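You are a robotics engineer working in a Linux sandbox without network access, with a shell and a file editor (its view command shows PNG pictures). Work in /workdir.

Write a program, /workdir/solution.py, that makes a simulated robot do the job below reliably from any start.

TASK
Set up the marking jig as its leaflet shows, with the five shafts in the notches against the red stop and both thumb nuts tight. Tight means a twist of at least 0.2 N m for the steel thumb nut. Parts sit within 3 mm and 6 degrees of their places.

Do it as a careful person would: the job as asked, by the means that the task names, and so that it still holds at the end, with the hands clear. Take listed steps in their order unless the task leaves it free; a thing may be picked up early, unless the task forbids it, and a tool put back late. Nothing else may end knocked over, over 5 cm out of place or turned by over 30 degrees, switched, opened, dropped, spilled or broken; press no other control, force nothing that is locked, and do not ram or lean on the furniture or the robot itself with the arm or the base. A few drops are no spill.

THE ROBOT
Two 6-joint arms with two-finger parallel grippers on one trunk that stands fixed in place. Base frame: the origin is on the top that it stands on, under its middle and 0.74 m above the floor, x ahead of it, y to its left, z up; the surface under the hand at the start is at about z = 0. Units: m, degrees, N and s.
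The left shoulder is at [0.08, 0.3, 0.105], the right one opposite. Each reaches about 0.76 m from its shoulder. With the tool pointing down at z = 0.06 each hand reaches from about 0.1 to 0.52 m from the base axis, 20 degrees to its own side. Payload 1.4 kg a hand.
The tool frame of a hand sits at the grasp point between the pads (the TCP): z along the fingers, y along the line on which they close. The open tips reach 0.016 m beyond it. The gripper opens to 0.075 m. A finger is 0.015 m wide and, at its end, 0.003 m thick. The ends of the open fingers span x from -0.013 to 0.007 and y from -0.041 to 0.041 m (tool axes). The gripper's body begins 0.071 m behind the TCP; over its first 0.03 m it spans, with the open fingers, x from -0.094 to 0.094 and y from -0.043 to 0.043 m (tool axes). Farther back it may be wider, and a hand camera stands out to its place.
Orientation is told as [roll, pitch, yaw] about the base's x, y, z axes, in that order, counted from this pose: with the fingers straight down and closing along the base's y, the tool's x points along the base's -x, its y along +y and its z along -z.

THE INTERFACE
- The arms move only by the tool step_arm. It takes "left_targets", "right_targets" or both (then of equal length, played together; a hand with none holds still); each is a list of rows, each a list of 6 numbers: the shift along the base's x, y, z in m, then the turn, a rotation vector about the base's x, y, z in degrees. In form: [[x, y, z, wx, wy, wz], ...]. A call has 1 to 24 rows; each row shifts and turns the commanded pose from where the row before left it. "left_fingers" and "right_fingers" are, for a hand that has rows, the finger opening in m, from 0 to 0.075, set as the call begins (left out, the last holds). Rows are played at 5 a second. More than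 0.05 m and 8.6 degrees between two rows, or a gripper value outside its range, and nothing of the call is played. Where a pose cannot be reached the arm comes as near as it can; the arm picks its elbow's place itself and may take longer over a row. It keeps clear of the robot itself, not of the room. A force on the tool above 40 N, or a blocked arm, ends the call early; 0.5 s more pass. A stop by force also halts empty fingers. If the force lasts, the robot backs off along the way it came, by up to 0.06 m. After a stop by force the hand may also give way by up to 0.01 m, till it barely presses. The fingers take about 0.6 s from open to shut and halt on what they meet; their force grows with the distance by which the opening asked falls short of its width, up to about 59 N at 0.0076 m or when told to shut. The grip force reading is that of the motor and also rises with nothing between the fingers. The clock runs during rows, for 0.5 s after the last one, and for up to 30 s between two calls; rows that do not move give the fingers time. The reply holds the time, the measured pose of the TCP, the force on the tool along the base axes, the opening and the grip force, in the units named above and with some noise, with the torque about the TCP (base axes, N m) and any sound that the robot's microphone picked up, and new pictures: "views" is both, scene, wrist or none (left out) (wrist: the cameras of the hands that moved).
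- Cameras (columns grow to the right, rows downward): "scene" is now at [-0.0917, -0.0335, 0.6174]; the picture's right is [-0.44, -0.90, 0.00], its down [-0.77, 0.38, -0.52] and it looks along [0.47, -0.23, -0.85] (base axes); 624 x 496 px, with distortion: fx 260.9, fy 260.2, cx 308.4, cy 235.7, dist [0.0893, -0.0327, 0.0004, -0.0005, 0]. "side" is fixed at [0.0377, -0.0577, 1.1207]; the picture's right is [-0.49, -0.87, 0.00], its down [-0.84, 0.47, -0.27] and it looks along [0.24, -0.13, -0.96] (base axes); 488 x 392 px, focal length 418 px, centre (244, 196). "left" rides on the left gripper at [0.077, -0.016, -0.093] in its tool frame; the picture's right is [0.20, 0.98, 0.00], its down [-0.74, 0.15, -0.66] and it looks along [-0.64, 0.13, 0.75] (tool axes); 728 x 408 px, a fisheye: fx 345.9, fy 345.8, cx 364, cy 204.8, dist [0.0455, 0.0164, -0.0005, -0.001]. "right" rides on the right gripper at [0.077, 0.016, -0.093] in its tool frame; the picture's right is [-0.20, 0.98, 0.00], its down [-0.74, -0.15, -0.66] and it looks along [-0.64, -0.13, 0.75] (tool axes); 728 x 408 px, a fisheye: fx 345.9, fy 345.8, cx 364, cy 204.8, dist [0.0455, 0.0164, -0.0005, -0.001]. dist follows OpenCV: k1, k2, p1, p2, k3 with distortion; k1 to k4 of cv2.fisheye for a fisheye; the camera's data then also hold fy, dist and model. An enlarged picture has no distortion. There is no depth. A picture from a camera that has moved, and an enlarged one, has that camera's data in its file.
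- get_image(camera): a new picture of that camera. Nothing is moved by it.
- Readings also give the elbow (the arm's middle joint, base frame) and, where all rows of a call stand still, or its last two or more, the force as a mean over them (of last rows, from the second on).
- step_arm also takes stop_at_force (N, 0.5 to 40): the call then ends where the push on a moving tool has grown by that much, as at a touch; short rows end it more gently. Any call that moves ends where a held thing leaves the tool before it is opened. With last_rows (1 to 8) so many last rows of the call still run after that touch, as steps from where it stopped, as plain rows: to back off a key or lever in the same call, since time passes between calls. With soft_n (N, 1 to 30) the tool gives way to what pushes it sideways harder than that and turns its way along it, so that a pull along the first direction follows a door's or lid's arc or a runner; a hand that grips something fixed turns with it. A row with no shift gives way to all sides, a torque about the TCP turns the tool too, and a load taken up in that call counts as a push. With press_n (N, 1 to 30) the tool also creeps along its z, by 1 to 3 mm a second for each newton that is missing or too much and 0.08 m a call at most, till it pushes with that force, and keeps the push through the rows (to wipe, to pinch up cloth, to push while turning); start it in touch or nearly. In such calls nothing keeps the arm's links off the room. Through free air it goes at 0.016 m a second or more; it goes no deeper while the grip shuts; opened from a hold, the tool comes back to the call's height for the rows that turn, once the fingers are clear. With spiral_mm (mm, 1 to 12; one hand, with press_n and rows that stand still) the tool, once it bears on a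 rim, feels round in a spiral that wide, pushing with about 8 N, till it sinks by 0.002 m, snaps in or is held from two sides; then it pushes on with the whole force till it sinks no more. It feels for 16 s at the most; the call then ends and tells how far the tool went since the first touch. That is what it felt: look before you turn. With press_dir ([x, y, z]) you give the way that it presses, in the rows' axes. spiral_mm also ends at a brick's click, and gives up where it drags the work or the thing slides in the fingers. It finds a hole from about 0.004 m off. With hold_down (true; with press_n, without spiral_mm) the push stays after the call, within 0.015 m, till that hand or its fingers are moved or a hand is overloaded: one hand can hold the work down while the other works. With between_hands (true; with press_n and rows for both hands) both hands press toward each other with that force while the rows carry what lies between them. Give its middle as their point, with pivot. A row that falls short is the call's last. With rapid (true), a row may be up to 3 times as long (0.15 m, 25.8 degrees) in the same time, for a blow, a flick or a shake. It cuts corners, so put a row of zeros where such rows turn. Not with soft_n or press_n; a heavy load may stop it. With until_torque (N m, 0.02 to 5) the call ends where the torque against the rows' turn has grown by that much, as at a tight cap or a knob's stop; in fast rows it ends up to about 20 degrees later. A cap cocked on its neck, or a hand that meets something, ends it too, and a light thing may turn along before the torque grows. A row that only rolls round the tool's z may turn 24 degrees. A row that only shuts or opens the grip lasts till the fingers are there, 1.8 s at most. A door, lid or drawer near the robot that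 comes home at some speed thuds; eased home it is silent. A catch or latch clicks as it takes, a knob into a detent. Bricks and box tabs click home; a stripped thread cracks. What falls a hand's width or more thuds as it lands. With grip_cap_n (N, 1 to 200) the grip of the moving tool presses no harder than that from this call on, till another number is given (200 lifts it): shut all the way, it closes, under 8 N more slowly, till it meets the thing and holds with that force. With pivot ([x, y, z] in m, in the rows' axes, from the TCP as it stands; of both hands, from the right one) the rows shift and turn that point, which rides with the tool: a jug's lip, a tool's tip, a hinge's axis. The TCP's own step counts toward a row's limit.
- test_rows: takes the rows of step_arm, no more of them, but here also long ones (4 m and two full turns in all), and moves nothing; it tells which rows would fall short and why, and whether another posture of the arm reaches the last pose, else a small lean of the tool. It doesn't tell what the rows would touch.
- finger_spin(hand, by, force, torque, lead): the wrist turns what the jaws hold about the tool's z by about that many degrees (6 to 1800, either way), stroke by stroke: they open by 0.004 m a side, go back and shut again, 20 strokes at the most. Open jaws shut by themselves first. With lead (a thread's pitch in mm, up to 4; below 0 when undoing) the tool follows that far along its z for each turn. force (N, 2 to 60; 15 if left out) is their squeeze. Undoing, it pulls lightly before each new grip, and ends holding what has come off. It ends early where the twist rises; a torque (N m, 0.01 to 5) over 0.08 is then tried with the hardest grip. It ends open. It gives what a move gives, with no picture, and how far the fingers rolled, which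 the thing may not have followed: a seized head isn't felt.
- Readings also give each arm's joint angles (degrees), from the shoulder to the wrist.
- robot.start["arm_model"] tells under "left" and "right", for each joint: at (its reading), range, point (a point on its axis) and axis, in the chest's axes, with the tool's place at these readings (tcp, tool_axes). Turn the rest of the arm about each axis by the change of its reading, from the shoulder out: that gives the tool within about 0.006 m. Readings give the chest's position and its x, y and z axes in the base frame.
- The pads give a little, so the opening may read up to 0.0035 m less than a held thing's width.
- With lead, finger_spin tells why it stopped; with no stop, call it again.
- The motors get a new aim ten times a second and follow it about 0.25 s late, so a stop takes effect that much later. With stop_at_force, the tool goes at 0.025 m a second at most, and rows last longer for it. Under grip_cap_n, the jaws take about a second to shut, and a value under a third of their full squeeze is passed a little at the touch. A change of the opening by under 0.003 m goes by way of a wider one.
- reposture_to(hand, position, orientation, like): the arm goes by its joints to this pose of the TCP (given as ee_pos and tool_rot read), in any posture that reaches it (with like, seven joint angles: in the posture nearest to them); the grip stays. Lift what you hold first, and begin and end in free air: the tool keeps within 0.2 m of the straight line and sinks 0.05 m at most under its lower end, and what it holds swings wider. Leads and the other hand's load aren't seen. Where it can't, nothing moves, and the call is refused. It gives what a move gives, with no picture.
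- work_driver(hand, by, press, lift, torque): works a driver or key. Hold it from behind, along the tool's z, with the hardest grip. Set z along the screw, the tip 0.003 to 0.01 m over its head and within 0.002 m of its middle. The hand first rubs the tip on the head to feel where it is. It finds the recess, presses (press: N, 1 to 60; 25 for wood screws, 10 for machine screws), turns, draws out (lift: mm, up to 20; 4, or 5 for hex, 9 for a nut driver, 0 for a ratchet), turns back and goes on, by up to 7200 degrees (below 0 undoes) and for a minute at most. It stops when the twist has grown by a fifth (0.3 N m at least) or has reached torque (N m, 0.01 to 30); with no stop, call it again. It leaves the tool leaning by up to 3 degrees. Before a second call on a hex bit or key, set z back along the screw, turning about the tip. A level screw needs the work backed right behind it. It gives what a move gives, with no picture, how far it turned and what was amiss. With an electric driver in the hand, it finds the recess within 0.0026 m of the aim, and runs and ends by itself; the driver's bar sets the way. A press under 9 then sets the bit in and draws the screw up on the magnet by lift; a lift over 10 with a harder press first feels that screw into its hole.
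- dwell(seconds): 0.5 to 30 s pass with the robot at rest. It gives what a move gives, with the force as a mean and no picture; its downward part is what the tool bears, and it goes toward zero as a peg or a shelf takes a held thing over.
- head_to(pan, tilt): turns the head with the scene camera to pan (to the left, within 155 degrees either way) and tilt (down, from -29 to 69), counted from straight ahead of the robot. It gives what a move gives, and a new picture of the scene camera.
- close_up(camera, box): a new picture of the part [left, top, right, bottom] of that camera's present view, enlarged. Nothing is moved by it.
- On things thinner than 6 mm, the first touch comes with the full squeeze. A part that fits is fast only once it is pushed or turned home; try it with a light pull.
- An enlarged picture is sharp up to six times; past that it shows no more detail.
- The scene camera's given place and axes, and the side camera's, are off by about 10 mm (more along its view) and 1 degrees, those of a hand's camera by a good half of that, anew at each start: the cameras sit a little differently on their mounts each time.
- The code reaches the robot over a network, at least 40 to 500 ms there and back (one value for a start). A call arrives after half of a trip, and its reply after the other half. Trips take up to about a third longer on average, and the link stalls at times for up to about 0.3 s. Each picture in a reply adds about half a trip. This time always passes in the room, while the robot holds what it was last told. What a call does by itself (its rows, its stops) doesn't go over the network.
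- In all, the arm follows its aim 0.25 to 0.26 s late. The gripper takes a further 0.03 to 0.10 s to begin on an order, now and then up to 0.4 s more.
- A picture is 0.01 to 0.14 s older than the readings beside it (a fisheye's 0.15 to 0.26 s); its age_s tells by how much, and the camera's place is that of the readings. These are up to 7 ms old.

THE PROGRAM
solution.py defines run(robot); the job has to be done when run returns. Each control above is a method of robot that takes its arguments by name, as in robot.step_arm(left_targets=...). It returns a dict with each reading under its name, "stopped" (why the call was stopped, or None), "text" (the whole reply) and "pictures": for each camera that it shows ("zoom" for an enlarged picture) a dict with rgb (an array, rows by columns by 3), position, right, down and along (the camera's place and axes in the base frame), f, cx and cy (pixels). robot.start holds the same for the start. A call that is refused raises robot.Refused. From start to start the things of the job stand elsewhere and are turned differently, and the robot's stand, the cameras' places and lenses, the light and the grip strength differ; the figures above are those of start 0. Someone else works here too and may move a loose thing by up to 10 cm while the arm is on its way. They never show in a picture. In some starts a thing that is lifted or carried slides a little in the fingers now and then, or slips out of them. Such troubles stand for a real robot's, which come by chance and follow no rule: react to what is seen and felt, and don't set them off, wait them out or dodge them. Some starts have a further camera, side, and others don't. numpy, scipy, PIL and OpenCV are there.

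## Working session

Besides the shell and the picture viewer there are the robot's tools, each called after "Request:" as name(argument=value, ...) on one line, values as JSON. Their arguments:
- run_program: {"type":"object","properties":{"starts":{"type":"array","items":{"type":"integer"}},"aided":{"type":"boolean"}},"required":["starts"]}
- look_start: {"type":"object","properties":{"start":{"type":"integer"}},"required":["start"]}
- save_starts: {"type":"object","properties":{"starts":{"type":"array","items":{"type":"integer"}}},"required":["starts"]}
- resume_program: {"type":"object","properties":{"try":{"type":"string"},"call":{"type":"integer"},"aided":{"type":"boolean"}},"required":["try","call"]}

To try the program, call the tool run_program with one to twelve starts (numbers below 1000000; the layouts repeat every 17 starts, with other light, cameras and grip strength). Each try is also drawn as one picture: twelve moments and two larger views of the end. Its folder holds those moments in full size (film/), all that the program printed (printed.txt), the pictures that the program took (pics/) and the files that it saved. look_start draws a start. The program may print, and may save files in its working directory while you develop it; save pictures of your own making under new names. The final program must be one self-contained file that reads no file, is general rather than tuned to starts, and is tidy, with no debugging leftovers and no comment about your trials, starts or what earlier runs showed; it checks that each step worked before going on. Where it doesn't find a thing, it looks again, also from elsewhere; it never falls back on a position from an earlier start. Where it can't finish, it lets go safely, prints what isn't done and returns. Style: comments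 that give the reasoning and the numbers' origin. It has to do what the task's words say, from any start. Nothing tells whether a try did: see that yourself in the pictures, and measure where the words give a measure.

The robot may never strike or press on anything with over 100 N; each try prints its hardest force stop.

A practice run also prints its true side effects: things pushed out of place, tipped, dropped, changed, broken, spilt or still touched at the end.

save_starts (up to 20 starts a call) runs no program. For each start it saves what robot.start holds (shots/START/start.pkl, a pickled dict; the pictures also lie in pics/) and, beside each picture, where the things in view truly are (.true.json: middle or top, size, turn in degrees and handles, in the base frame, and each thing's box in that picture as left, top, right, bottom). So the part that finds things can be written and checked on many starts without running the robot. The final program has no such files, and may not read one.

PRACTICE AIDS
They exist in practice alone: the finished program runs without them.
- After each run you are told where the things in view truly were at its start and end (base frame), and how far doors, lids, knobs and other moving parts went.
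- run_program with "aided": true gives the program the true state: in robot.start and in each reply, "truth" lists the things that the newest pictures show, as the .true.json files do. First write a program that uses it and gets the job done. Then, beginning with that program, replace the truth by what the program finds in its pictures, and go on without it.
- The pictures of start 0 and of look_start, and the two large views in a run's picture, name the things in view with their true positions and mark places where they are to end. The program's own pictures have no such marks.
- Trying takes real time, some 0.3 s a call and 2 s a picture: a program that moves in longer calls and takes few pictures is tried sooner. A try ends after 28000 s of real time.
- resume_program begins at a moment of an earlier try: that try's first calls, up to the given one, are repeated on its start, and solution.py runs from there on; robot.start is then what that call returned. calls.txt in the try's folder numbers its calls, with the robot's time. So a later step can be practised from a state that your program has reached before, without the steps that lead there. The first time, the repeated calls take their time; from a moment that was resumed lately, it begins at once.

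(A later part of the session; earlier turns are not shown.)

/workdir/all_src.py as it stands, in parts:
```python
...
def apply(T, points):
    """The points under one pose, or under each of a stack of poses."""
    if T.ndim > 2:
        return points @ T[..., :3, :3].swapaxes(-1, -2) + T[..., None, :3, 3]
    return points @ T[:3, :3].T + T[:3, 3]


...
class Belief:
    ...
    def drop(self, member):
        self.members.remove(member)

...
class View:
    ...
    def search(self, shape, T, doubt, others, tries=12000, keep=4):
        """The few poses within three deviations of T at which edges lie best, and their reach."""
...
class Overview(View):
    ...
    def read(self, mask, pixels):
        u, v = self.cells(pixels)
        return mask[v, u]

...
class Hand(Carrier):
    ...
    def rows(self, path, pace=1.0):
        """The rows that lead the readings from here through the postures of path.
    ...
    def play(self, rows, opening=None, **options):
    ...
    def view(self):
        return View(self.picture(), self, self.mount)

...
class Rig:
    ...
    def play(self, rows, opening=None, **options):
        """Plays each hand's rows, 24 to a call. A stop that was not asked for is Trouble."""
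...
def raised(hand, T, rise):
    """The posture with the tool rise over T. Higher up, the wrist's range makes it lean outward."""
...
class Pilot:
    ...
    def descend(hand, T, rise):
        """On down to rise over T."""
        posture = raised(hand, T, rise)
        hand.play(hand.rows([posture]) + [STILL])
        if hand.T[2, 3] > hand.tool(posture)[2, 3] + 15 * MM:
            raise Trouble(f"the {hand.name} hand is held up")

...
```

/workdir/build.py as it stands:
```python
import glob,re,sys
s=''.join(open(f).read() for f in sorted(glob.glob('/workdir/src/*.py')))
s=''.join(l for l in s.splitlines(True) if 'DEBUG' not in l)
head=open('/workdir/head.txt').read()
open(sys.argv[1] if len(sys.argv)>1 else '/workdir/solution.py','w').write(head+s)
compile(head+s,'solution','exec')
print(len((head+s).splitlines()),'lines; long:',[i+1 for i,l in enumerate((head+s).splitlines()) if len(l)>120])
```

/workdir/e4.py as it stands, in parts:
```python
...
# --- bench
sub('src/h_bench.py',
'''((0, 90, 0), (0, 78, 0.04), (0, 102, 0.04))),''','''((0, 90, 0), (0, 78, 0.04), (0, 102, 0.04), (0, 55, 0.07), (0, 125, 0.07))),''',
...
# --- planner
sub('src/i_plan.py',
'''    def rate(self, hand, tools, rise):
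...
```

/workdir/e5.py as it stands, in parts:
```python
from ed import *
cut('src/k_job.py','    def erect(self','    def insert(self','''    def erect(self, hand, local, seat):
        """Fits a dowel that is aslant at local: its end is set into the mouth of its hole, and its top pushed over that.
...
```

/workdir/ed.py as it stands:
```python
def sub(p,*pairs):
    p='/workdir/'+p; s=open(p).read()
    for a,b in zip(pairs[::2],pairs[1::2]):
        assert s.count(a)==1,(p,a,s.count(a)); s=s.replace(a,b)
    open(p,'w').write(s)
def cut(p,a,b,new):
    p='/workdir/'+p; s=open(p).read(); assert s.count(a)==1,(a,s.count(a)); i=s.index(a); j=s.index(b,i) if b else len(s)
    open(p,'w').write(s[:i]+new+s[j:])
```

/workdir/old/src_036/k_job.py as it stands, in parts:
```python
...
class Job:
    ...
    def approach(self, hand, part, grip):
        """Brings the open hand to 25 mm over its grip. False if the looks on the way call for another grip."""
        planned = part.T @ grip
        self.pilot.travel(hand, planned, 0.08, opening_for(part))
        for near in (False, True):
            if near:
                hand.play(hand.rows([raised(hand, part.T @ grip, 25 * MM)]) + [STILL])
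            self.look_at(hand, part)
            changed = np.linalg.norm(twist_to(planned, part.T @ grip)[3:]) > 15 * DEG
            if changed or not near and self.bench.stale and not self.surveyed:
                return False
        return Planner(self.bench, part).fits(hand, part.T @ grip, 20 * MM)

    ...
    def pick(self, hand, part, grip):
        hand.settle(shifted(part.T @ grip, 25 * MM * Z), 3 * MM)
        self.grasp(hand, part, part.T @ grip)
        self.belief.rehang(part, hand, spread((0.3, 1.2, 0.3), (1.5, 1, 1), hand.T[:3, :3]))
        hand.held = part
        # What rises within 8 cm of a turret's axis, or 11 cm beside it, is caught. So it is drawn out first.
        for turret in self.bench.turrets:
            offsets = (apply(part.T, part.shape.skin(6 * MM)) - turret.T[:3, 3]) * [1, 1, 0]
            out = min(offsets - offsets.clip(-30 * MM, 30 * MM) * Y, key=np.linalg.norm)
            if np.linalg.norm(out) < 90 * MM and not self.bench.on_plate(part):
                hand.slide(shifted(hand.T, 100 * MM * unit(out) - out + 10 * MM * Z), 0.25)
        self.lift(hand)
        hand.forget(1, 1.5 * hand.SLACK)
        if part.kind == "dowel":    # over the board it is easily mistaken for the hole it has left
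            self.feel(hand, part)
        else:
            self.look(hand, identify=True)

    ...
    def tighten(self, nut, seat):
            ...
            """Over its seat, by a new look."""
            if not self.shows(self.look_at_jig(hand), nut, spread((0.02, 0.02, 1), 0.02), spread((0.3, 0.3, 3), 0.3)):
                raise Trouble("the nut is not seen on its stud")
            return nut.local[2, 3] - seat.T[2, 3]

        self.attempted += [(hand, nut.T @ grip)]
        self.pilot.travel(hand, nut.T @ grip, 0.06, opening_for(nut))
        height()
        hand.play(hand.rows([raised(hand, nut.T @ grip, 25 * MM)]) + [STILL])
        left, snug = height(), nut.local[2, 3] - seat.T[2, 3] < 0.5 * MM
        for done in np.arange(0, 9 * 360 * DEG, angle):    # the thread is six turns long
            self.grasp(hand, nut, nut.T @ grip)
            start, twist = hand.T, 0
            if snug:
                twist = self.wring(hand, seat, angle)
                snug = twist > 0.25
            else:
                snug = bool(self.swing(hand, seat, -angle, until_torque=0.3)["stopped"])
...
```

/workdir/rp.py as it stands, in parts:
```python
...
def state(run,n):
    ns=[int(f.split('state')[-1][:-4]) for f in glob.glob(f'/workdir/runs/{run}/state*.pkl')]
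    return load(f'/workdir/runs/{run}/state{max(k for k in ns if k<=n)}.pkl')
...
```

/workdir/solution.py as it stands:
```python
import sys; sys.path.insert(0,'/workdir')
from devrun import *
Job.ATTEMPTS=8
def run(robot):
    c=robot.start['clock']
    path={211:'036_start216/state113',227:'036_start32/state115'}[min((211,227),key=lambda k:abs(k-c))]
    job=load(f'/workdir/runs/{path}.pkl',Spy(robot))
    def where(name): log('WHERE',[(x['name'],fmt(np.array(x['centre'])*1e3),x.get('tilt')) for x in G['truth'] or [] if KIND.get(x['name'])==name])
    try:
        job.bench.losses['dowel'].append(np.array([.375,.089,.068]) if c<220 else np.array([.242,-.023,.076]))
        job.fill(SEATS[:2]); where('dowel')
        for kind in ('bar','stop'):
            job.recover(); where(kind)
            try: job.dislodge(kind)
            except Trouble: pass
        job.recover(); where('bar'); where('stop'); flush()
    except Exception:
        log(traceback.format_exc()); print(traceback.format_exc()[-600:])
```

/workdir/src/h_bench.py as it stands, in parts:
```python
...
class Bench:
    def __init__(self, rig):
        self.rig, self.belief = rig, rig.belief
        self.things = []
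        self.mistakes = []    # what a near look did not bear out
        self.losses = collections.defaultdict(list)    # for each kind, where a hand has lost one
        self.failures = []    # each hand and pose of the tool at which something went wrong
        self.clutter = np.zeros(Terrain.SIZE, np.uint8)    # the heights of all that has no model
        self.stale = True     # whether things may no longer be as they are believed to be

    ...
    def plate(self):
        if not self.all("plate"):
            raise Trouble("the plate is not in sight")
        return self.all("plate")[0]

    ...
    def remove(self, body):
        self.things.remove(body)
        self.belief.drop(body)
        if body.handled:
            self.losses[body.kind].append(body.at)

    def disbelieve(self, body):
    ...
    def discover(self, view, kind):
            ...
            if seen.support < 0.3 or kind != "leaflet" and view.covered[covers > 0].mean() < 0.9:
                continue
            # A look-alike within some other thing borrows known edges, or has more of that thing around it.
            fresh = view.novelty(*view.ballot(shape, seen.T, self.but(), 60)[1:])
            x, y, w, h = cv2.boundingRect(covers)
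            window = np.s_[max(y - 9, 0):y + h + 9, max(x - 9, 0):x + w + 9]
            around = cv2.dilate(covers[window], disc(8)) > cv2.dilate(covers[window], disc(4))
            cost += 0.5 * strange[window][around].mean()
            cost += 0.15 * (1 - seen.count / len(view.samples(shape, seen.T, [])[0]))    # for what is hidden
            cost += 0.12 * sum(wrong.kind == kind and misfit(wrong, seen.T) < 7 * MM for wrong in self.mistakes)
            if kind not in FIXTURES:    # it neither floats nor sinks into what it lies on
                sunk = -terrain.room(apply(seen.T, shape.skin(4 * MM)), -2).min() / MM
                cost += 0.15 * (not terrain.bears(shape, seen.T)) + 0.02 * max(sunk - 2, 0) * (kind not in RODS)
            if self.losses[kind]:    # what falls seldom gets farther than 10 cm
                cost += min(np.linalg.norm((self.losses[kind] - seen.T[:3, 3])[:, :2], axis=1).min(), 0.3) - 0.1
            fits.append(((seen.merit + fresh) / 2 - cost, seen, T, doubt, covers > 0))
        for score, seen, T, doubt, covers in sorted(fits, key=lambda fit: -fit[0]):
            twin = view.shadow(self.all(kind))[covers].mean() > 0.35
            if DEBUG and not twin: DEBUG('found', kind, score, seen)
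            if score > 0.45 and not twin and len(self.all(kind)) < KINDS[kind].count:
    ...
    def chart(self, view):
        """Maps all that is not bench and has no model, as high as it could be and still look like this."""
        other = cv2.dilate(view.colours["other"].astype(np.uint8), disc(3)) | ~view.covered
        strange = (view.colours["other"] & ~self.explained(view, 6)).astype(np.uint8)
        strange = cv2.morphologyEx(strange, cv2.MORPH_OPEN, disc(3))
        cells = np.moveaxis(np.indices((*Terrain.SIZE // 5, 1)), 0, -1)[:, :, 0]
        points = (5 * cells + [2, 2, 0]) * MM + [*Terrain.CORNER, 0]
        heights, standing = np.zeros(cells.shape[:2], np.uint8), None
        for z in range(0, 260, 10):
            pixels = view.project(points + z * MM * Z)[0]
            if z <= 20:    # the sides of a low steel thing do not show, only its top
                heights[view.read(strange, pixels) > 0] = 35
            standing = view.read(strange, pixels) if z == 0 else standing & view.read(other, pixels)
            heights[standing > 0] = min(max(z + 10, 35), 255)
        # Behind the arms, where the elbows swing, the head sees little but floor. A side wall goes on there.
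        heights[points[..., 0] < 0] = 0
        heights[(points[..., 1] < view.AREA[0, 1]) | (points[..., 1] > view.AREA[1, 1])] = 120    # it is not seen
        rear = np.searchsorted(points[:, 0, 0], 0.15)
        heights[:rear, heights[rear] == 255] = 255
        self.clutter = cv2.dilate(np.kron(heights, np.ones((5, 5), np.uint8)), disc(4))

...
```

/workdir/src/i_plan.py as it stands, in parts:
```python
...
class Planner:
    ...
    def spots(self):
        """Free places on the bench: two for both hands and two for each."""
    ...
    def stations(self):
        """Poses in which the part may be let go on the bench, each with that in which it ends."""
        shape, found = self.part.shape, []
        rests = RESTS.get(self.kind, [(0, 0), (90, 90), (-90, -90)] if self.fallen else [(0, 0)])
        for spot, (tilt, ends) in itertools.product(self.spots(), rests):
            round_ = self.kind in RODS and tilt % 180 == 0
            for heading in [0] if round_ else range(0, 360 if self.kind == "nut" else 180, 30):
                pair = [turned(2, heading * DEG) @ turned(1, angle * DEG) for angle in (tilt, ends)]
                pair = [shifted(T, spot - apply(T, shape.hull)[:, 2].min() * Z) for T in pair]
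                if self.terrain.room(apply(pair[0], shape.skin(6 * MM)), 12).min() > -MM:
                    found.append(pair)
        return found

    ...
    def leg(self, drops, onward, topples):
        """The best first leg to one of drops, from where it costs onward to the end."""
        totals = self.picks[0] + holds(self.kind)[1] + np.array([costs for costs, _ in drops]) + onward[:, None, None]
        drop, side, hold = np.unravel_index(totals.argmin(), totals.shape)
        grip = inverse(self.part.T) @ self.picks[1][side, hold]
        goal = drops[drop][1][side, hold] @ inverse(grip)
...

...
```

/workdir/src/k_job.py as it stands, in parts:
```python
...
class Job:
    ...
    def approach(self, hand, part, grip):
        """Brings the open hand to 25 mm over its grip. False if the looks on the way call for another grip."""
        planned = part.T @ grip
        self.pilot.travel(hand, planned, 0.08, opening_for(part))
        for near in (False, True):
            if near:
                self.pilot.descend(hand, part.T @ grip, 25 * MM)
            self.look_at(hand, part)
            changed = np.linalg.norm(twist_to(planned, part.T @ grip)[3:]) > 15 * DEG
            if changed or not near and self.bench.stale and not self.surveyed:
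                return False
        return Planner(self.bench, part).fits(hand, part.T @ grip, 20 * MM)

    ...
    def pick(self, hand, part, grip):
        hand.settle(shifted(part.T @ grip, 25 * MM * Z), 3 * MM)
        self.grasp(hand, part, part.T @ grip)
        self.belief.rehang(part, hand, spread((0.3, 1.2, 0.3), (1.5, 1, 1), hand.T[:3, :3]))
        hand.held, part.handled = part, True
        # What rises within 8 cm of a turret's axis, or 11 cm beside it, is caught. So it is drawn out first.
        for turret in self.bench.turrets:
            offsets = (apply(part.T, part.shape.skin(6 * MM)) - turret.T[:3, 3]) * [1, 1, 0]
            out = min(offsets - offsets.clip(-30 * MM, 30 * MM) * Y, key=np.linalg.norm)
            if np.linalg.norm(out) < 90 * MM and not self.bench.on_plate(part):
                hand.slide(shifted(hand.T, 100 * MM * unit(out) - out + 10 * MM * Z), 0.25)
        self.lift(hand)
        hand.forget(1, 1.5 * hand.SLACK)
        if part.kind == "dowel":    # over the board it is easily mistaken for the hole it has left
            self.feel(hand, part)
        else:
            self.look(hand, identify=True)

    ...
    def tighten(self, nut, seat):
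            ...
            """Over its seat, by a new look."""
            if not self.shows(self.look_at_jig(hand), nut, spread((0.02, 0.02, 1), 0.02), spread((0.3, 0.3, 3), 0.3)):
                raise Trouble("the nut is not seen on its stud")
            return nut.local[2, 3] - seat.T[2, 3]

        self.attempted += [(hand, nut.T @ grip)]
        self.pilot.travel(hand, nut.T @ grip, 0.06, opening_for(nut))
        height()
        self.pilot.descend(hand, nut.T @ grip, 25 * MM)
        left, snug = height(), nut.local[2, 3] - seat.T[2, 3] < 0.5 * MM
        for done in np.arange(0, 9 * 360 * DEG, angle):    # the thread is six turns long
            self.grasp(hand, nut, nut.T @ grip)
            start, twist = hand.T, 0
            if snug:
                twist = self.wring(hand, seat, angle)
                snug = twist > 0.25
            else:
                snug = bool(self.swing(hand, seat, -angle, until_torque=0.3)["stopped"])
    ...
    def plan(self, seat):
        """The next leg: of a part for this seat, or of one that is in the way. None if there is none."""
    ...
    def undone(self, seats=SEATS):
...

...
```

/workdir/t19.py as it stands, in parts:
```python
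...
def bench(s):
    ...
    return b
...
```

```bash
cd /workdir; cp -r src old/src_037; cp old/src_036/{i_plan,k_job,h_bench}.py src/; grep -n "AREA" src/*.py; cat > e6.py <<'EOF'
from ed import *
sub('src/k_job.py',
"                hand.play(hand.rows([raised(hand, part.T @ grip, 25 * MM)]) + [STILL])\n","                self.pilot.descend(hand, part.T @ grip, 25 * MM)\n",
"        hand.play(hand.rows([raised(hand, nut.T @ grip, 25 * MM)]) + [STILL])\n","        self.pilot.descend(hand, nut.T @ grip, 25 * MM)\n",
"        hand.held = part\n","        hand.held, part.handled = part, True\n")
sub('src/h_bench.py',
"        self.failures = []    # each","        self.losses = collections.defaultdict(list)    # for each kind, where a hand has lost one\n        self.failures = []    # each",
"        self.belief.drop(body)\n","        self.belief.drop(body)\n        if body.handled:\n            self.losses[body.kind].append(body.at)\n",
"                cost += 0.15\n","                cost += 0.15\n            if self.losses[kind]:    # what falls seldom gets farther than 10 cm\n                cost += min(np.linalg.norm((self.losses[kind] - seen.T[:3, 3])[:, :2], axis=1).min(), 0.2) - 0.1\n",
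"        heights[points[..., 0] < 0] = 0\n","        heights[points[..., 0] < 0] = 0\n        heights[(points[..., 1] < view.AREA[0, 1]) | (points[..., 1] > view.AREA[1, 1])] = 120    # it is not seen\n")
sub('src/i_plan.py',
'''        shape, found = self.part.shape, []
''','''        shape, spots, found = self.part.shape, self.spots(), []
        if self.kind == "dowel":    # lying up on the plate's edge, it lets the hand lean far enough to stand it up
            spots += [apply(self.bench.plate.T, np.array([0, y, PLATE_TOP]) * MM) for y in (-53, 53)]
''',
"itertools.product(self.spots(), rests)","itertools.product(spots, rests)")
EOF
python3 e6.py; cat > t76.py <<'EOF'
from rp import *
import sys,time
for run,n in (('036_start216',113),('036_start216',132),('036_start32',115),('036_start32',210),('036_start218',174)):
    job=state(run,n); seat=job.undone()[0]
    for k in range(4):
        try: leg=job.plan(seat)
        except Trouble as e: print(run,n,e); break
        print(run,n,f'{leg.cost:.1f}',leg.hand.name,leg.part.kind,leg.part.at*1e3,leg.topple is None,'goal',leg.goal[:3,2],leg.goal[:3,3]*1e3,'tilts',[round(np.degrees(np.arccos(-T[2,2]))) for T in (leg.part.T@leg.grip,leg.goal@leg.grip)])
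        if leg.topple is None: break
        leg.part.T=leg.topple@leg.goal
EOF
OMP_NUM_THREADS=1 python3 t76.py
```

```text
src/e_view.py:221:    AREA = np.array([[-0.07, -0.88], [0.70, 0.72]])    # all that the hands can reach
src/e_view.py:227:        low, high = self.AREA.clip(eye[:2] - 1.5 * eye[2], eye[:2] + 1.5 * eye[2])
036_start216 113 7.8 left dowel [382.64  91.26   3.99] False goal [ 0.5  -0.87 -0.  ] [267.22 -70.01  20.09] tilts [11, 7]
036_start216 113 4.6 right dowel [267.22 -70.01  20.09] True goal [ 0.01 -0.    1.  ] [314.86  34.84  21.86] tilts [45, 45]
/workdir/t76.py:8: RuntimeWarning: invalid value encountered in arccos
  print(run,n,f'{leg.cost:.1f}',leg.hand.name,leg.part.kind,leg.part.at*1e3,leg.topple is None,'goal',leg.goal[:3,2],leg.goal[:3,3]*1e3,'tilts',[round(np.degrees(np.arccos(-T[2,2]))) for T in (leg.part.T@leg.grip,leg.goal@leg.grip)])
Traceback (most recent call last):
  File "/workdir/t76.py", line 8, in <module>
    print(run,n,f'{leg.cost:.1f}',leg.hand.name,leg.part.kind,leg.part.at*1e3,leg.topple is None,'goal',leg.goal[:3,2],leg.goal[:3,3]*1e3,'tilts',[round(np.degrees(np.arccos(-T[2,2]))) for T in (leg.part.T@leg.grip,leg.goal@leg.grip)])
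                                                                                                                                                   ~~~~~^^^^^^^^^^^^^^^^^^^^^^^^^^^^^^^^
ValueError: cannot convert float NaN to integer
```

```bash
cd /workdir; sed -i 's/np.arccos(-T\[2,2\])/np.arccos(min(-T[2,2],1))/' t76.py; (OMP_NUM_THREADS=1 python3 t76.py > o1.txt 2>&1 &) ; cat t70.py | head -30; python3 build.py v/cand.py; python3 -m pyflakes v/cand.py 2>&1 | head; grep -n "ndimage\|turn_between" v/cand.py | head; sleep 40; cat o1.txt
```

```text
from rp import *
import sys,time
np.set_printoptions(suppress=True,linewidth=200)
def fresh():
    class R: start={}
    for n,s in (('left',1),('right',-1)):
        T=Arm(s).tool(FOLDED)@DOWN
        R.start.update({n+'_tool_rot':Rotation.from_matrix(T[:3,:3]).as_euler('xyz',degrees=True),n+'_ee_pos':T[:3,3],n+'_grip_width':0.04})
    return Job(R)
def first(run):
    job=fresh(); head=job.rig.head
    f=sorted(glob.glob(f'runs/{run}/pics/0*_scene.json'))[1]
    n=int([l for l in open(f'runs/{run}/calls.txt') if 'head_to' in l][0].split()[0])
    head.read=camera_pose(json.load(open(f))); head.update()
    v=overview(job,run,n+10); job.bench.survey(v); job.bench.chart(v)
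    return job,v
if __name__=='__main__':
  for run in sys.argv[1:]:
    t0=time.time(); job,v=first(run); b=job.bench
    c=collections.Counter(t.kind for t in b.things)
    print(run,'missing',{k:KINDS[k].count-c[k] for k in KINDS if c[k]<KINDS[k].count},'behind',[(t.kind,np.round(t.at*1e3)) for t in b.things if t.at[0]<0.04],round(time.time()-t0))
    m=b.terrain().maps[0]
    cv2.imwrite(f'v/ch_{run}.png',cv2.resize(cv2.applyColorMap(m[::-1,::-1].copy(),cv2.COLORMAP_JET),None,fx=.28,fy=.28,interpolation=cv2.INTER_AREA))
2440 lines; long: []
python3.13: No module named pyflakes
16:from scipy import ndimage
42:def turn_between(a, b):
036_start216 113 7.8 left dowel [382.64  91.26   3.99] False goal [ 0.5  -0.87 -0.  ] [267.22 -70.01  20.09] tilts [11, 7]
036_start216 113 4.6 right dowel [267.22 -70.01  20.09] True goal [ 0.01 -0.    1.  ] [314.86  34.84  21.86] tilts [45, 45]
036_start216 132 7.6 left dowel [208.99 109.45   3.18] False goal [ 0.5  -0.87 -0.  ] [267.07 -70.01  20.17] tilts [0, 0]
036_start216 132 4.6 right dowel [267.07 -70.01  20.17] True goal [ 0. -0.  1.] [314.74  34.83  21.97] tilts [45, 45]
036_start32 115 8.8 left dowel [238.55  -6.67   4.05] False goal [-0.87  0.5   0.  ] [256.47 -36.31  19.82] tilts [1, 0]
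036_start32 115 5.6 right dowel [256.47 -36.31  19.82] True goal [ 0. -0.  1.] [301.05 -30.04  21.65] tilts [45, 45]
036_start32 210 17.5 left dowel [466.63  81.58  17.02] False goal [-0.5   0.87  0.  ] [140.  90.   4.] tilts [8, 8]
036_start32 210 12.9 left dowel [140.  90.   4.] False goal [-0.5   0.87  0.  ] [256.49 -36.23  19.72] tilts [0, 0]
036_start32 210 9.9 right dowel [256.49 -36.23  19.72] False goal [-0.  0. -1.] [ 271.22 -141.2    31.87] tilts [38, 53]
036_start32 210 0.0 right dowel [ 271.22 -141.2    31.87] True goal [-0.  0. -1.] [301.08 -29.98  21.54] tilts [0, 0]
036_start218 174 8.4 left dowel [408.96 386.02   3.99] False goal [1. 0. 0.] [ 270.97 -127.25   20.04] tilts [10, 8]
036_start218 174 4.6 right dowel [ 270.97 -127.25   20.04] True goal [-0.  0. -1.] [ 377.43 -171.21   21.69] tilts [45, 45]
```

```bash
cd /workdir; diff old/solution_034.py v/cand.py | grep -v '^---' | cut -c1-150 | head -230
```

```text
399c399
<             body.verdicts = []
>             body.verdicts, body.crowd = [], []
430a431,432
>         self.handled = False  # whether fingers have felt it, so that it is no mere look-alike
>         self.crowd = []       # the round things that the fingers may roll aside to get at it
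860a863,865
> SETBACKS = (Trouble, ValueError, cv2.error)    # a fit, too, can break down, on a picture that shows nothing of use
> 
> 
865c870
<         self.rig, self.read = rig, np.eye(4)
>         self.rig, self.read, self.pan = rig, np.eye(4), 0
874c879,881
<         self.read = camera_pose(whole)
>         if pan != self.pan:    # the belief has the axis of that turn only to about 10 mm
>             self.belief.loosen(self, spread(6, 0.1))
>         self.read, self.pan = camera_pose(whole), pan
1210a1218
>         self.losses = collections.defaultdict(list)    # for each kind, where a hand has lost one
1248a1257,1260
>     def neighbours(self, part, within):
>         return [other for other in self.loose if other is not part and part.shape.distance(
>             apply(inverse(part.T) @ other.T, other.shape.skin(4 * MM))).min() < within]
> 
1263a1276,1277
>         if body.handled:
>             self.losses[body.kind].append(body.at)
1389c1403
<                 if cost > 0.03:    # it leans on something
>                 if cost > 0.03 or kind not in RODS and rested[2, 3] > T[2, 3] + 3 * MM:    # it leans on something
1407c1421
<         poses = shifted(np.tile(T, (45, 1, 1)), np.arange(45)[:, None] * MM * rise)
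>         poses = shifted(np.tile(T, (70, 1, 1)), np.arange(70)[:, None] * MM * rise)
1418c1432
<         if kind in FIXTURES:    # it lies within 4 mm of that line of sight, but the camera's height is unsure
>         if kind not in RODS:    # it lies within 4 mm of that line of sight, but the camera's height is unsure
1427c1441,1442
<         shape, terrain, known, fits = SHAPES[kind], Terrain(self.things), len(self.all(kind)), []
>         shape, known, fits = SHAPES[kind], len(self.all(kind)), []
>         terrain = Terrain([thing for thing in self.things if thing.kind != "leaflet"])    # that is too steep to lie on
1443a1459,1460
>             if self.losses[kind]:    # what falls seldom gets farther than 10 cm
>                 cost += min(np.linalg.norm((self.losses[kind] - seen.T[:3, 3])[:, :2], axis=1).min(), 0.2) - 0.1
1461a1479,1496
>     def lose(self, view, thing):
>         """Gives up a thing that the overview does not show.
> 
>         But parts may hide much of the plate: it stays, unless it shows elsewhere. Then they have gone along.
>         """
>         riders = [other for other in self.things if other.parent is thing]
>         if not riders:
>             self.remove(thing)
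>             return
>         self.things = [other for other in self.things if other is not thing and other not in riders]
>         self.discover(view, "plate")
>         for found in self.all("plate"):
>             self.remove(found)
>             if np.linalg.norm(found.at - thing.at) < 0.12:    # the task says that a thing is moved by 10 cm at most
>                 thing.T = found.T @ turned(2, np.pi * (found.T[:3, 0] @ thing.T[:3, 0] < 0))
>                 self.belief.enrol(thing, spread((4, 4, 0.5), (0.2, 0.2, 1)))
>         self.things += [thing] + riders
> 
1464c1499,1500
<         for thing in [thing for kind in kinds for thing in self.all(kind)]:
>         # The pale fixtures show best, so they come first and fix the camera.
>         for thing in [thing for kind in dict.fromkeys(("rack", "board", *kinds)) for thing in self.all(kind)]:
1468,1478c1504
<                     self.remove(thing)
<         if not self.all("plate"):    # if it has been moved, what sits on it has gone along
<             riders = [thing for thing in self.things if thing.seat]
<             self.things = [thing for thing in self.things if not thing.seat]
<             self.discover(view, "plate")
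<             for rider in riders:
<                 if self.all("plate"):
<                     rider.parent = self.plate
<                     self.things.append(rider)
<                 else:
<                     self.belief.drop(rider)
>                     self.lose(view, thing)
1498a1525,1529
>         # Behind the arms, where the elbows swing, the head sees little but floor. A side wall goes on there.
>         heights[points[..., 0] < 0] = 0
>         heights[(points[..., 1] < view.AREA[0, 1]) | (points[..., 1] > view.AREA[1, 1])] = 120    # it is not seen
>         rear = np.searchsorted(points[:, 0, 0], 0.15)
>         heights[:rear, heights[rear] == 255] = 255
1504c1535,1536
<         Low clutter right at a part is most likely that part. False if nothing is left to cut.
>         Low clutter right at a part is most likely that part. As the last step, the pointed fingers
>         may wedge in between round things, which roll aside. False if no step is left.
1511c1543,1548
<         return own.any() or tall.any()
>         if own.any() or tall.any():
>             return True
>         hemmed = [part for part in parts if not part.crowd]
>         for part in hemmed:
>             part.crowd = [other for other in self.neighbours(part, 12 * MM) if other.kind in RODS]
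>         return any(part.crowd for part in hemmed)
1541a1579,1583
> def span(part):
>     """The opening, in mm, with which the fingers come down around it."""
>     return girth(part) + (GAP - 1 if part.crowd else 2 * GAP)
> 
> 
1543c1585
<     return (girth(part) + 2 * GAP) * MM
>     return span(part) * MM
1592c1634
<         self.terrain = bench.terrain(part)
>         self.terrain = bench.terrain(part, *part.crowd)
1621c1663
<         points = apply(tools[some], hand_points(width + 2 * GAP))
>         points = apply(tools[some], hand_points(span(self.part)))
1677c1719,1721
<         shape, found = self.part.shape, []
>         shape, spots, found = self.part.shape, self.spots(), []
>         if self.kind == "dowel":    # lying up on the plate's edge, it lets the hand lean far enough to stand it up
>             spots += [apply(self.bench.plate.T, np.array([0, y, PLATE_TOP]) * MM) for y in (-53, 53)]
1679c1723
<         for spot, (tilt, ends) in itertools.product(self.spots(), rests):
>         for spot, (tilt, ends) in itertools.product(spots, rests):
1837a1882,1889
>     def descend(hand, T, rise):
>         """On down to rise over T."""
>         posture = raised(hand, T, rise)
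>         hand.play(hand.rows([posture]) + [STILL])
>         if hand.T[2, 3] > hand.tool(posture)[2, 3] + 15 * MM:
>             raise Trouble(f"the {hand.name} hand is held up")
> 
>     @staticmethod
1880c1932
<     ATTEMPTS = 14    # for one seat; passing a part on or turning it over takes up to four
>     ATTEMPTS = 18    # for one seat; passing a part on or turning it over takes up to four
1944c1996,1999
<         if not self.shows(view, plate, spread(0.3, 0.1), spread((6, 6, 0.5), (0.2, 0.2, 3))):
>         self.belief.rehang(plate, None, spread(0.3, 0.1))
>         # No wide search: often just one long edge is in sight, and that fits anywhere along itself.
>         # In the shadow of the parts, as little as a third of the dark plate's edges shows.
>         if self.bench.sight(view, plate, 0.45).support < 0.25:
1952c2007,2009
<         if not self.shows(view, part, spread((1.2, 1.2, 0.3), (0.4, 0.4, 1)), spread((8, 8, 1.5), (4, 4, 10))):
>         # From the head, a long part that leans on something looks much like one that lies lower.
>         jump = spread((8, 8, 5 if part.kind not in RODS and part.at[2] > 20 * MM else 1.5), (4, 4, 10))
>         if not self.shows(view, part, spread((1.2, 1.2, 0.3), (0.4, 0.4, 1)), jump):
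1970c2027
<                 hand.play(hand.rows([raised(hand, part.T @ grip, 25 * MM)]) + [STILL])
>                 self.pilot.descend(hand, part.T @ grip, 25 * MM)
2023c2080
<         hand.held = part
>         hand.held, part.handled = part, True
2210c2267
<         hand.play(hand.rows([raised(hand, nut.T @ grip, 25 * MM)]) + [STILL])
>         self.pilot.descend(hand, nut.T @ grip, 25 * MM)
2246,2248c2303
<         neighbours = [other for other in bench.loose if any(
<             other is not part and part.shape.distance(apply(inverse(part.T) @ other.T, other.shape.skin(4 * MM))).min()
<             < 30 * MM for part in wanted)]
>         neighbours = {other: None for part in wanted for other in bench.neighbours(part, 30 * MM)}
2261a2317,2319
>         for part in wanted:    # what is out of reach may be a look-alike that keeps the true one from being sought
>             if part not in waiting:
>                 bench.disbelieve(part)
2353c2411
<             except Trouble as trouble:
>             except SETBACKS as trouble:
2371c2429
<         except Trouble as trouble:
>         except SETBACKS as trouble:
```

```bash
cd /workdir; python3 - <<'EOF'
import ast,collections,re
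src=open('v/cand.py').read(); t=ast.parse(src)
used=collections.Counter()
for n in ast.walk(t):
    if isinstance(n,ast.Name) and isinstance(n.ctx,ast.Load): used[n.id]+=1
    if isinstance(n,ast.Attribute) and isinstance(n.ctx,ast.Load): used[n.attr]+=1
for n in ast.walk(t):
    names=[]
    if isinstance(n,(ast.FunctionDef,ast.ClassDef)): names=[n.name]
    elif isinstance(n,(ast.Import,ast.ImportFrom)): names=[a.asname or a.name for a in n.names]
    elif isinstance(n,ast.Name) and isinstance(n.ctx,ast.Store): names=[n.id]
    elif isinstance(n,ast.Attribute) and isinstance(n.ctx,ast.Store): names=[n.attr]
    for x in names:
        if not used[x] and not x.startswith('_'): print('unused',x,n.lineno)
for f in ast.walk(t):
    if isinstance(f,ast.FunctionDef):
        loads={n.id for n in ast.walk(f) if isinstance(n,ast.Name) and isinstance(n.ctx,ast.Load)}
        for a in f.args.args:
            if a.arg not in loads and a.arg!='self': print('unused arg',f.name,a.arg)
        for n in ast.walk(f):
            if isinstance(n,ast.Name) and isinstance(n.ctx,ast.Store) and n.id not in loads and n.id!='_': print('unused local',f.name,n.id)
for i,l in enumerate(src.splitlines()):
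    if re.search(r'\b(trial|run \d|start \d|earlier run|debug|TODO|truth|open\()',l,re.I): print(i+1,l)
EOF
cat src/b_shape.py src/f_arm.py
```

```text
unused ndimage 16
unused turn_between 42
unused run 2437


# ---------------------------------------------------------------------------
# Shapes: convex solids (what hides and what is in the way) and the edges that
# a camera sees on them. Sizes are given in mm.
# ---------------------------------------------------------------------------

class Shape:
    FACES = 14    # every solid is padded to this many planes, so that they stack
    STEP = 1.5    # mm between two samples of an edge

    def __init__(self):
        self.planes = np.zeros((0, self.FACES, 4))
        self.corners = []                 # of each solid
        self.points = np.zeros((0, 3))    # edge samples ...
        self.tangents = np.zeros((0, 3))  # ... and the way the edge runs there
        self.runs = np.zeros(0, int)      # ... and which edge it is
        self.barrels = []                 # upright cylinders: their outline depends on the view

    def solid(self, corners):
        corners = np.array(corners, float) * MM
        planes = ConvexHull(corners).equations
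        planes = planes[np.unique(planes.round(6), axis=0, return_index=True)[1]]
        planes = planes[np.arange(self.FACES) % len(planes)]
        self.planes = np.concatenate([self.planes, planes[None]])
        self.corners.append(corners)
        return self

    def edge(self, points, tangents):
        self.runs = np.r_[self.runs, np.full(len(points), self.runs.max(initial=-1) + 1)]
        self.points = np.vstack([self.points, points * MM])
        self.tangents = np.vstack([self.tangents, tangents])
        return self

    def line(self, *path):
        for a, b in itertools.pairwise(np.array(path, float)):
            count = int(np.linalg.norm(b - a) / self.STEP + 0.37) or 1
            share = (np.arange(count)[:, None] + 0.5) / count
            self.edge(a + share * (b - a), np.tile(unit(b - a), (count, 1)))
        return self

    def ring(self, x, y, z, radius):
        angle = np.linspace(0, 2 * np.pi, 12 + 4 * int(radius * 0.77), endpoint=False)
        out = np.c_[np.cos(angle), np.sin(angle), 0 * angle]
        for half in np.split(out, 2):
            self.edge([x, y, z] + radius * half, np.cross(Z, half))
        return self

    def block(self, xs, ys, zs):
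        return self.solid(list(itertools.product(xs, ys, zs)))

    def prism(self, outline, y0, y1):
        """The edges of an x-z outline drawn out from y0 to y1."""
        for y in (y0, y1):
            self.line(*[(x, y, z) for x, z in outline + outline[:1]])
        for x, z in outline:
            self.line((x, y0, z), (x, y1, z))
        return self

    def box(self, length, width, z0, z1):
        x, y = length / 2, width / 2
        self.prism([(-x, z0), (x, z0), (x, z1), (-x, z1)], -y, y)
        return self.block((-x, x), (-y, y), (z0, z1))

    def rod(self, x, y, z0, z1, radius, bevels=(0, 0)):
        """An upright cylinder; a bevel of None leaves that end without an edge."""
        low, high = (bevel or 0 for bevel in bevels)
        self.barrels.append(np.array([x, y, z0 + low, z1 - high, radius]) * MM)
        for z, bevel, inward in ((z0, bevels[0], 1), (z1, bevels[1], -1)):
            if bevel is not None:
                self.ring(x, y, z + inward * bevel, radius)
        angle = np.arange(12) * np.pi / 6
        return self.solid([(x + radius * np.cos(a), y + radius * np.sin(a), z)
                           for a in angle for z in (z0, z1)])

    def comb(self, length, y0, y1, z0, z1, notch):
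        """A bar with five V notches, each as deep as it is half wide."""
        feet = [-length / 2, *NOTCHES, length / 2]
        outline = [(feet[-1], z0), (feet[0], z0), (feet[0], z1)]
        for x in NOTCHES:
            outline += [(x - notch, z1), (x, z1 - notch), (x + notch, z1)]
        self.prism(outline + [(feet[-1], z1)], y0, y1)
        for a, b in itertools.pairwise(feet):
            tooth = [(x, z) for x, z in outline[1:] + [(feet[-1], z1)] if a <= x <= b]
            self.solid([(x, y, z) for x, z in tooth + [(a, z0), (b, z0)] for y in (y0, y1)])
        return self

    def outline(self, eye):
        """Points, tangents and runs of all edges for a camera at eye (in the shape's frame)."""
        points, tangents, runs = [self.points], [self.tangents], [self.runs]
        for x, y, z0, z1, radius in self.barrels:
            toward = unit(np.array([eye[0] - x, eye[1] - y, 0]))
            cosine = min(radius / (np.hypot(eye[0] - x, eye[1] - y) + 1e-9), 1)
            count = int((z1 - z0) / MM / self.STEP + 0.37) or 1
            heights = z0 + (np.arange(count)[:, None] + 0.5) / count * (z1 - z0)
            for side in (-1, 1):
                out = cosine * toward + side * np.sqrt(1 - cosine ** 2) * np.array([-toward[1], toward[0], 0])
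                points.append([x, y, 0] + radius * out + heights * Z)
                tangents.append(np.tile(Z, (count, 1)))
                runs.append(np.full(count, runs[-1].max(initial=-1) + 1))
        return np.vstack(points), np.vstack(tangents), np.concatenate(runs)

    def hull(self):
        return np.vstack(self.corners)

    def reach(self):
        return np.linalg.norm(self.hull, axis=1).max()

    def core(self):
        """A few points well inside it, its middle among them."""
        low, high = self.hull.min(0), self.hull.max(0)
        grid = low + (high - low) * np.array(list(itertools.product((0.15, 0.3, 0.5, 0.7, 0.85), repeat=3)))
        grid = grid[self.distance(grid) < 0]
        chosen = [np.linalg.norm(grid - grid.mean(0), axis=1).argmin()]
        for _ in range(8):
            chosen.append(np.linalg.norm(grid[:, None] - grid[chosen], axis=2).min(1).argmax())
        return grid[chosen]

    @functools.cache
    def skin(self, step):
        """The corners, and points about step apart all over the surface."""
        points = []
        for corners in self.corners:
            for triangle in corners[ConvexHull(corners).simplices]:
                count = int(np.ptp(triangle, axis=0).max() / step) + 1
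                i, j = np.triu_indices(count + 1)
                points.append(np.c_[i, j - i, count - j] / count @ triangle)
        points = np.vstack(points)
        return np.vstack([self.hull, points[np.unique(np.rint(points / step), axis=0, return_index=True)[1]]])

    def distance(self, points):
        """How far points (in the shape's frame) are from it; below 0 inside."""
        return (self.planes[:, :, :3] @ points.T + self.planes[:, :, 3:]).max(1).min(0)

    def hides(self, eye, points, skin=0.25 * MM):
        """Whether the sight lines from eye to points pass through it, deeper than skin."""
        normals = self.planes[:, :, :3]
        start = (normals @ eye + self.planes[:, :, 3] + skin)[:, :, None]
        slope = normals @ (points - eye).T + 1e-12
        crossing = -start / slope
        enters = np.where(slope < 0, crossing, 0).max(1)
        leaves = np.where(slope > 0, crossing, 1).min(1)
        return (enters < leaves).any(0)


NOTCHES = (-64, -32, 0, 32, 64)


# ---------------------------------------------------------------------------
# The arm's links, from robot.start["arm_model"]. Both arms are alike but for the
# signs of their readings; here the joints are: swivel, shoulder, elbow, wrist
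# pitch, wrist sideways and roll. All is written for stacks of postures.
# ---------------------------------------------------------------------------

DOWN = np.diag([-1.0, 1, -1, 1])    # the tool's axes at roll, pitch, yaw = 0
SHOULDER = np.array([0.020, 0, 0.105])
UPPER_ARM, FOREARM, CRANK = 0.264, np.hypot(0.245, 0.060), np.arctan2(0.060, 0.245)
WRIST_DROP = 0.074                  # from the pitch axis to where the last two axes meet
WRIST = np.array([-0.044, 0, -0.1663])    # that point in the tool's frame: the fingers are cranked
# The joints' ranges. The elbow is kept 26 degrees from straight and the wrist 6 from its stop: at
# full stretch, a few millimetres of error in the reach come to several degrees in these two.
LOWEST = np.array([-145, -70, 40, -84, -80, -117]) * DEG
HIGHEST = np.array([145, 118, 175, 84, 80, 117]) * DEG


class Arm:
    def __init__(self, side):
        self.base = np.array([0.06, 0.3 * side, 0])
        self.camera = np.array([0.075, -0.012 * side, -0.117, 1])    # the middle of its back, in the tool's frame

    def links(self, q):
        """The poses of the six joints and of the tool."""
        q = np.moveaxis(q, -1, 0)
        joints = [pose(self.base) @ turned(2, q[0])]
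        for offset, axis, angle in ((SHOULDER, 1, q[1]), (UPPER_ARM * Z, 1, q[2] - CRANK),
                                    (FOREARM * Z, 1, q[3] + CRANK - np.pi),
                                    (-WRIST_DROP * Z, 0, q[4]), (0 * Z, 2, q[5])):
            joints.append(joints[-1] @ pose(offset) @ turned(axis, angle))
        return joints + [joints[-1] @ DOWN @ pose(-WRIST)]

    def tool(self, q):
        return self.links(q)[-1]

    def joints(self, T):
        """The posture that puts the tool at T; out of reach, the elbow comes out straight."""
        wrist = T[..., :3, :3] @ WRIST + T[..., :3, 3] - self.base
        swivel = np.arctan2(wrist[..., 1], wrist[..., 0])
        R = turned(2, -swivel) @ T @ DOWN
        pitch, roll = np.arctan2(R[..., 0, 2], R[..., 2, 2]), np.arctan2(R[..., 1, 0], R[..., 1, 1])
        out = np.hypot(wrist[..., 0], wrist[..., 1]) + WRIST_DROP * np.sin(pitch) - SHOULDER[0]
        up = wrist[..., 2] + WRIST_DROP * np.cos(pitch) - SHOULDER[2]
        cosine = (out ** 2 + up ** 2 - UPPER_ARM ** 2 - FOREARM ** 2) / (2 * UPPER_ARM * FOREARM)
        bend = np.arccos(np.clip(cosine, -1, 1))
        shoulder = np.arctan2(out, up) - np.arctan2(FOREARM * np.sin(bend), UPPER_ARM + FOREARM * np.cos(bend))
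        return np.stack([swivel, shoulder, bend + CRANK, pitch - shoulder - bend - CRANK + np.pi,
                         np.arcsin(np.clip(-R[..., 1, 2], -1, 1)), roll], axis=-1)

    def gap(self, q):
        """How far the hand's camera is from the axis of the upper arm."""
        _, upper, *_, tool = self.links(q)
        return np.linalg.norm(np.cross((tool @ self.camera - upper[..., 3])[..., :3], upper[..., :3, 2]), axis=-1)

    def jacobian(self, q):
        *joints, tool = self.links(q)
        axes = np.array([T[:3, axis] for T, axis in zip(joints, (2, 1, 1, 1, 0, 2))])
        return np.c_[np.cross(axes, tool[:3, 3] - np.array(joints)[:, :3, 3]), axes].T
```

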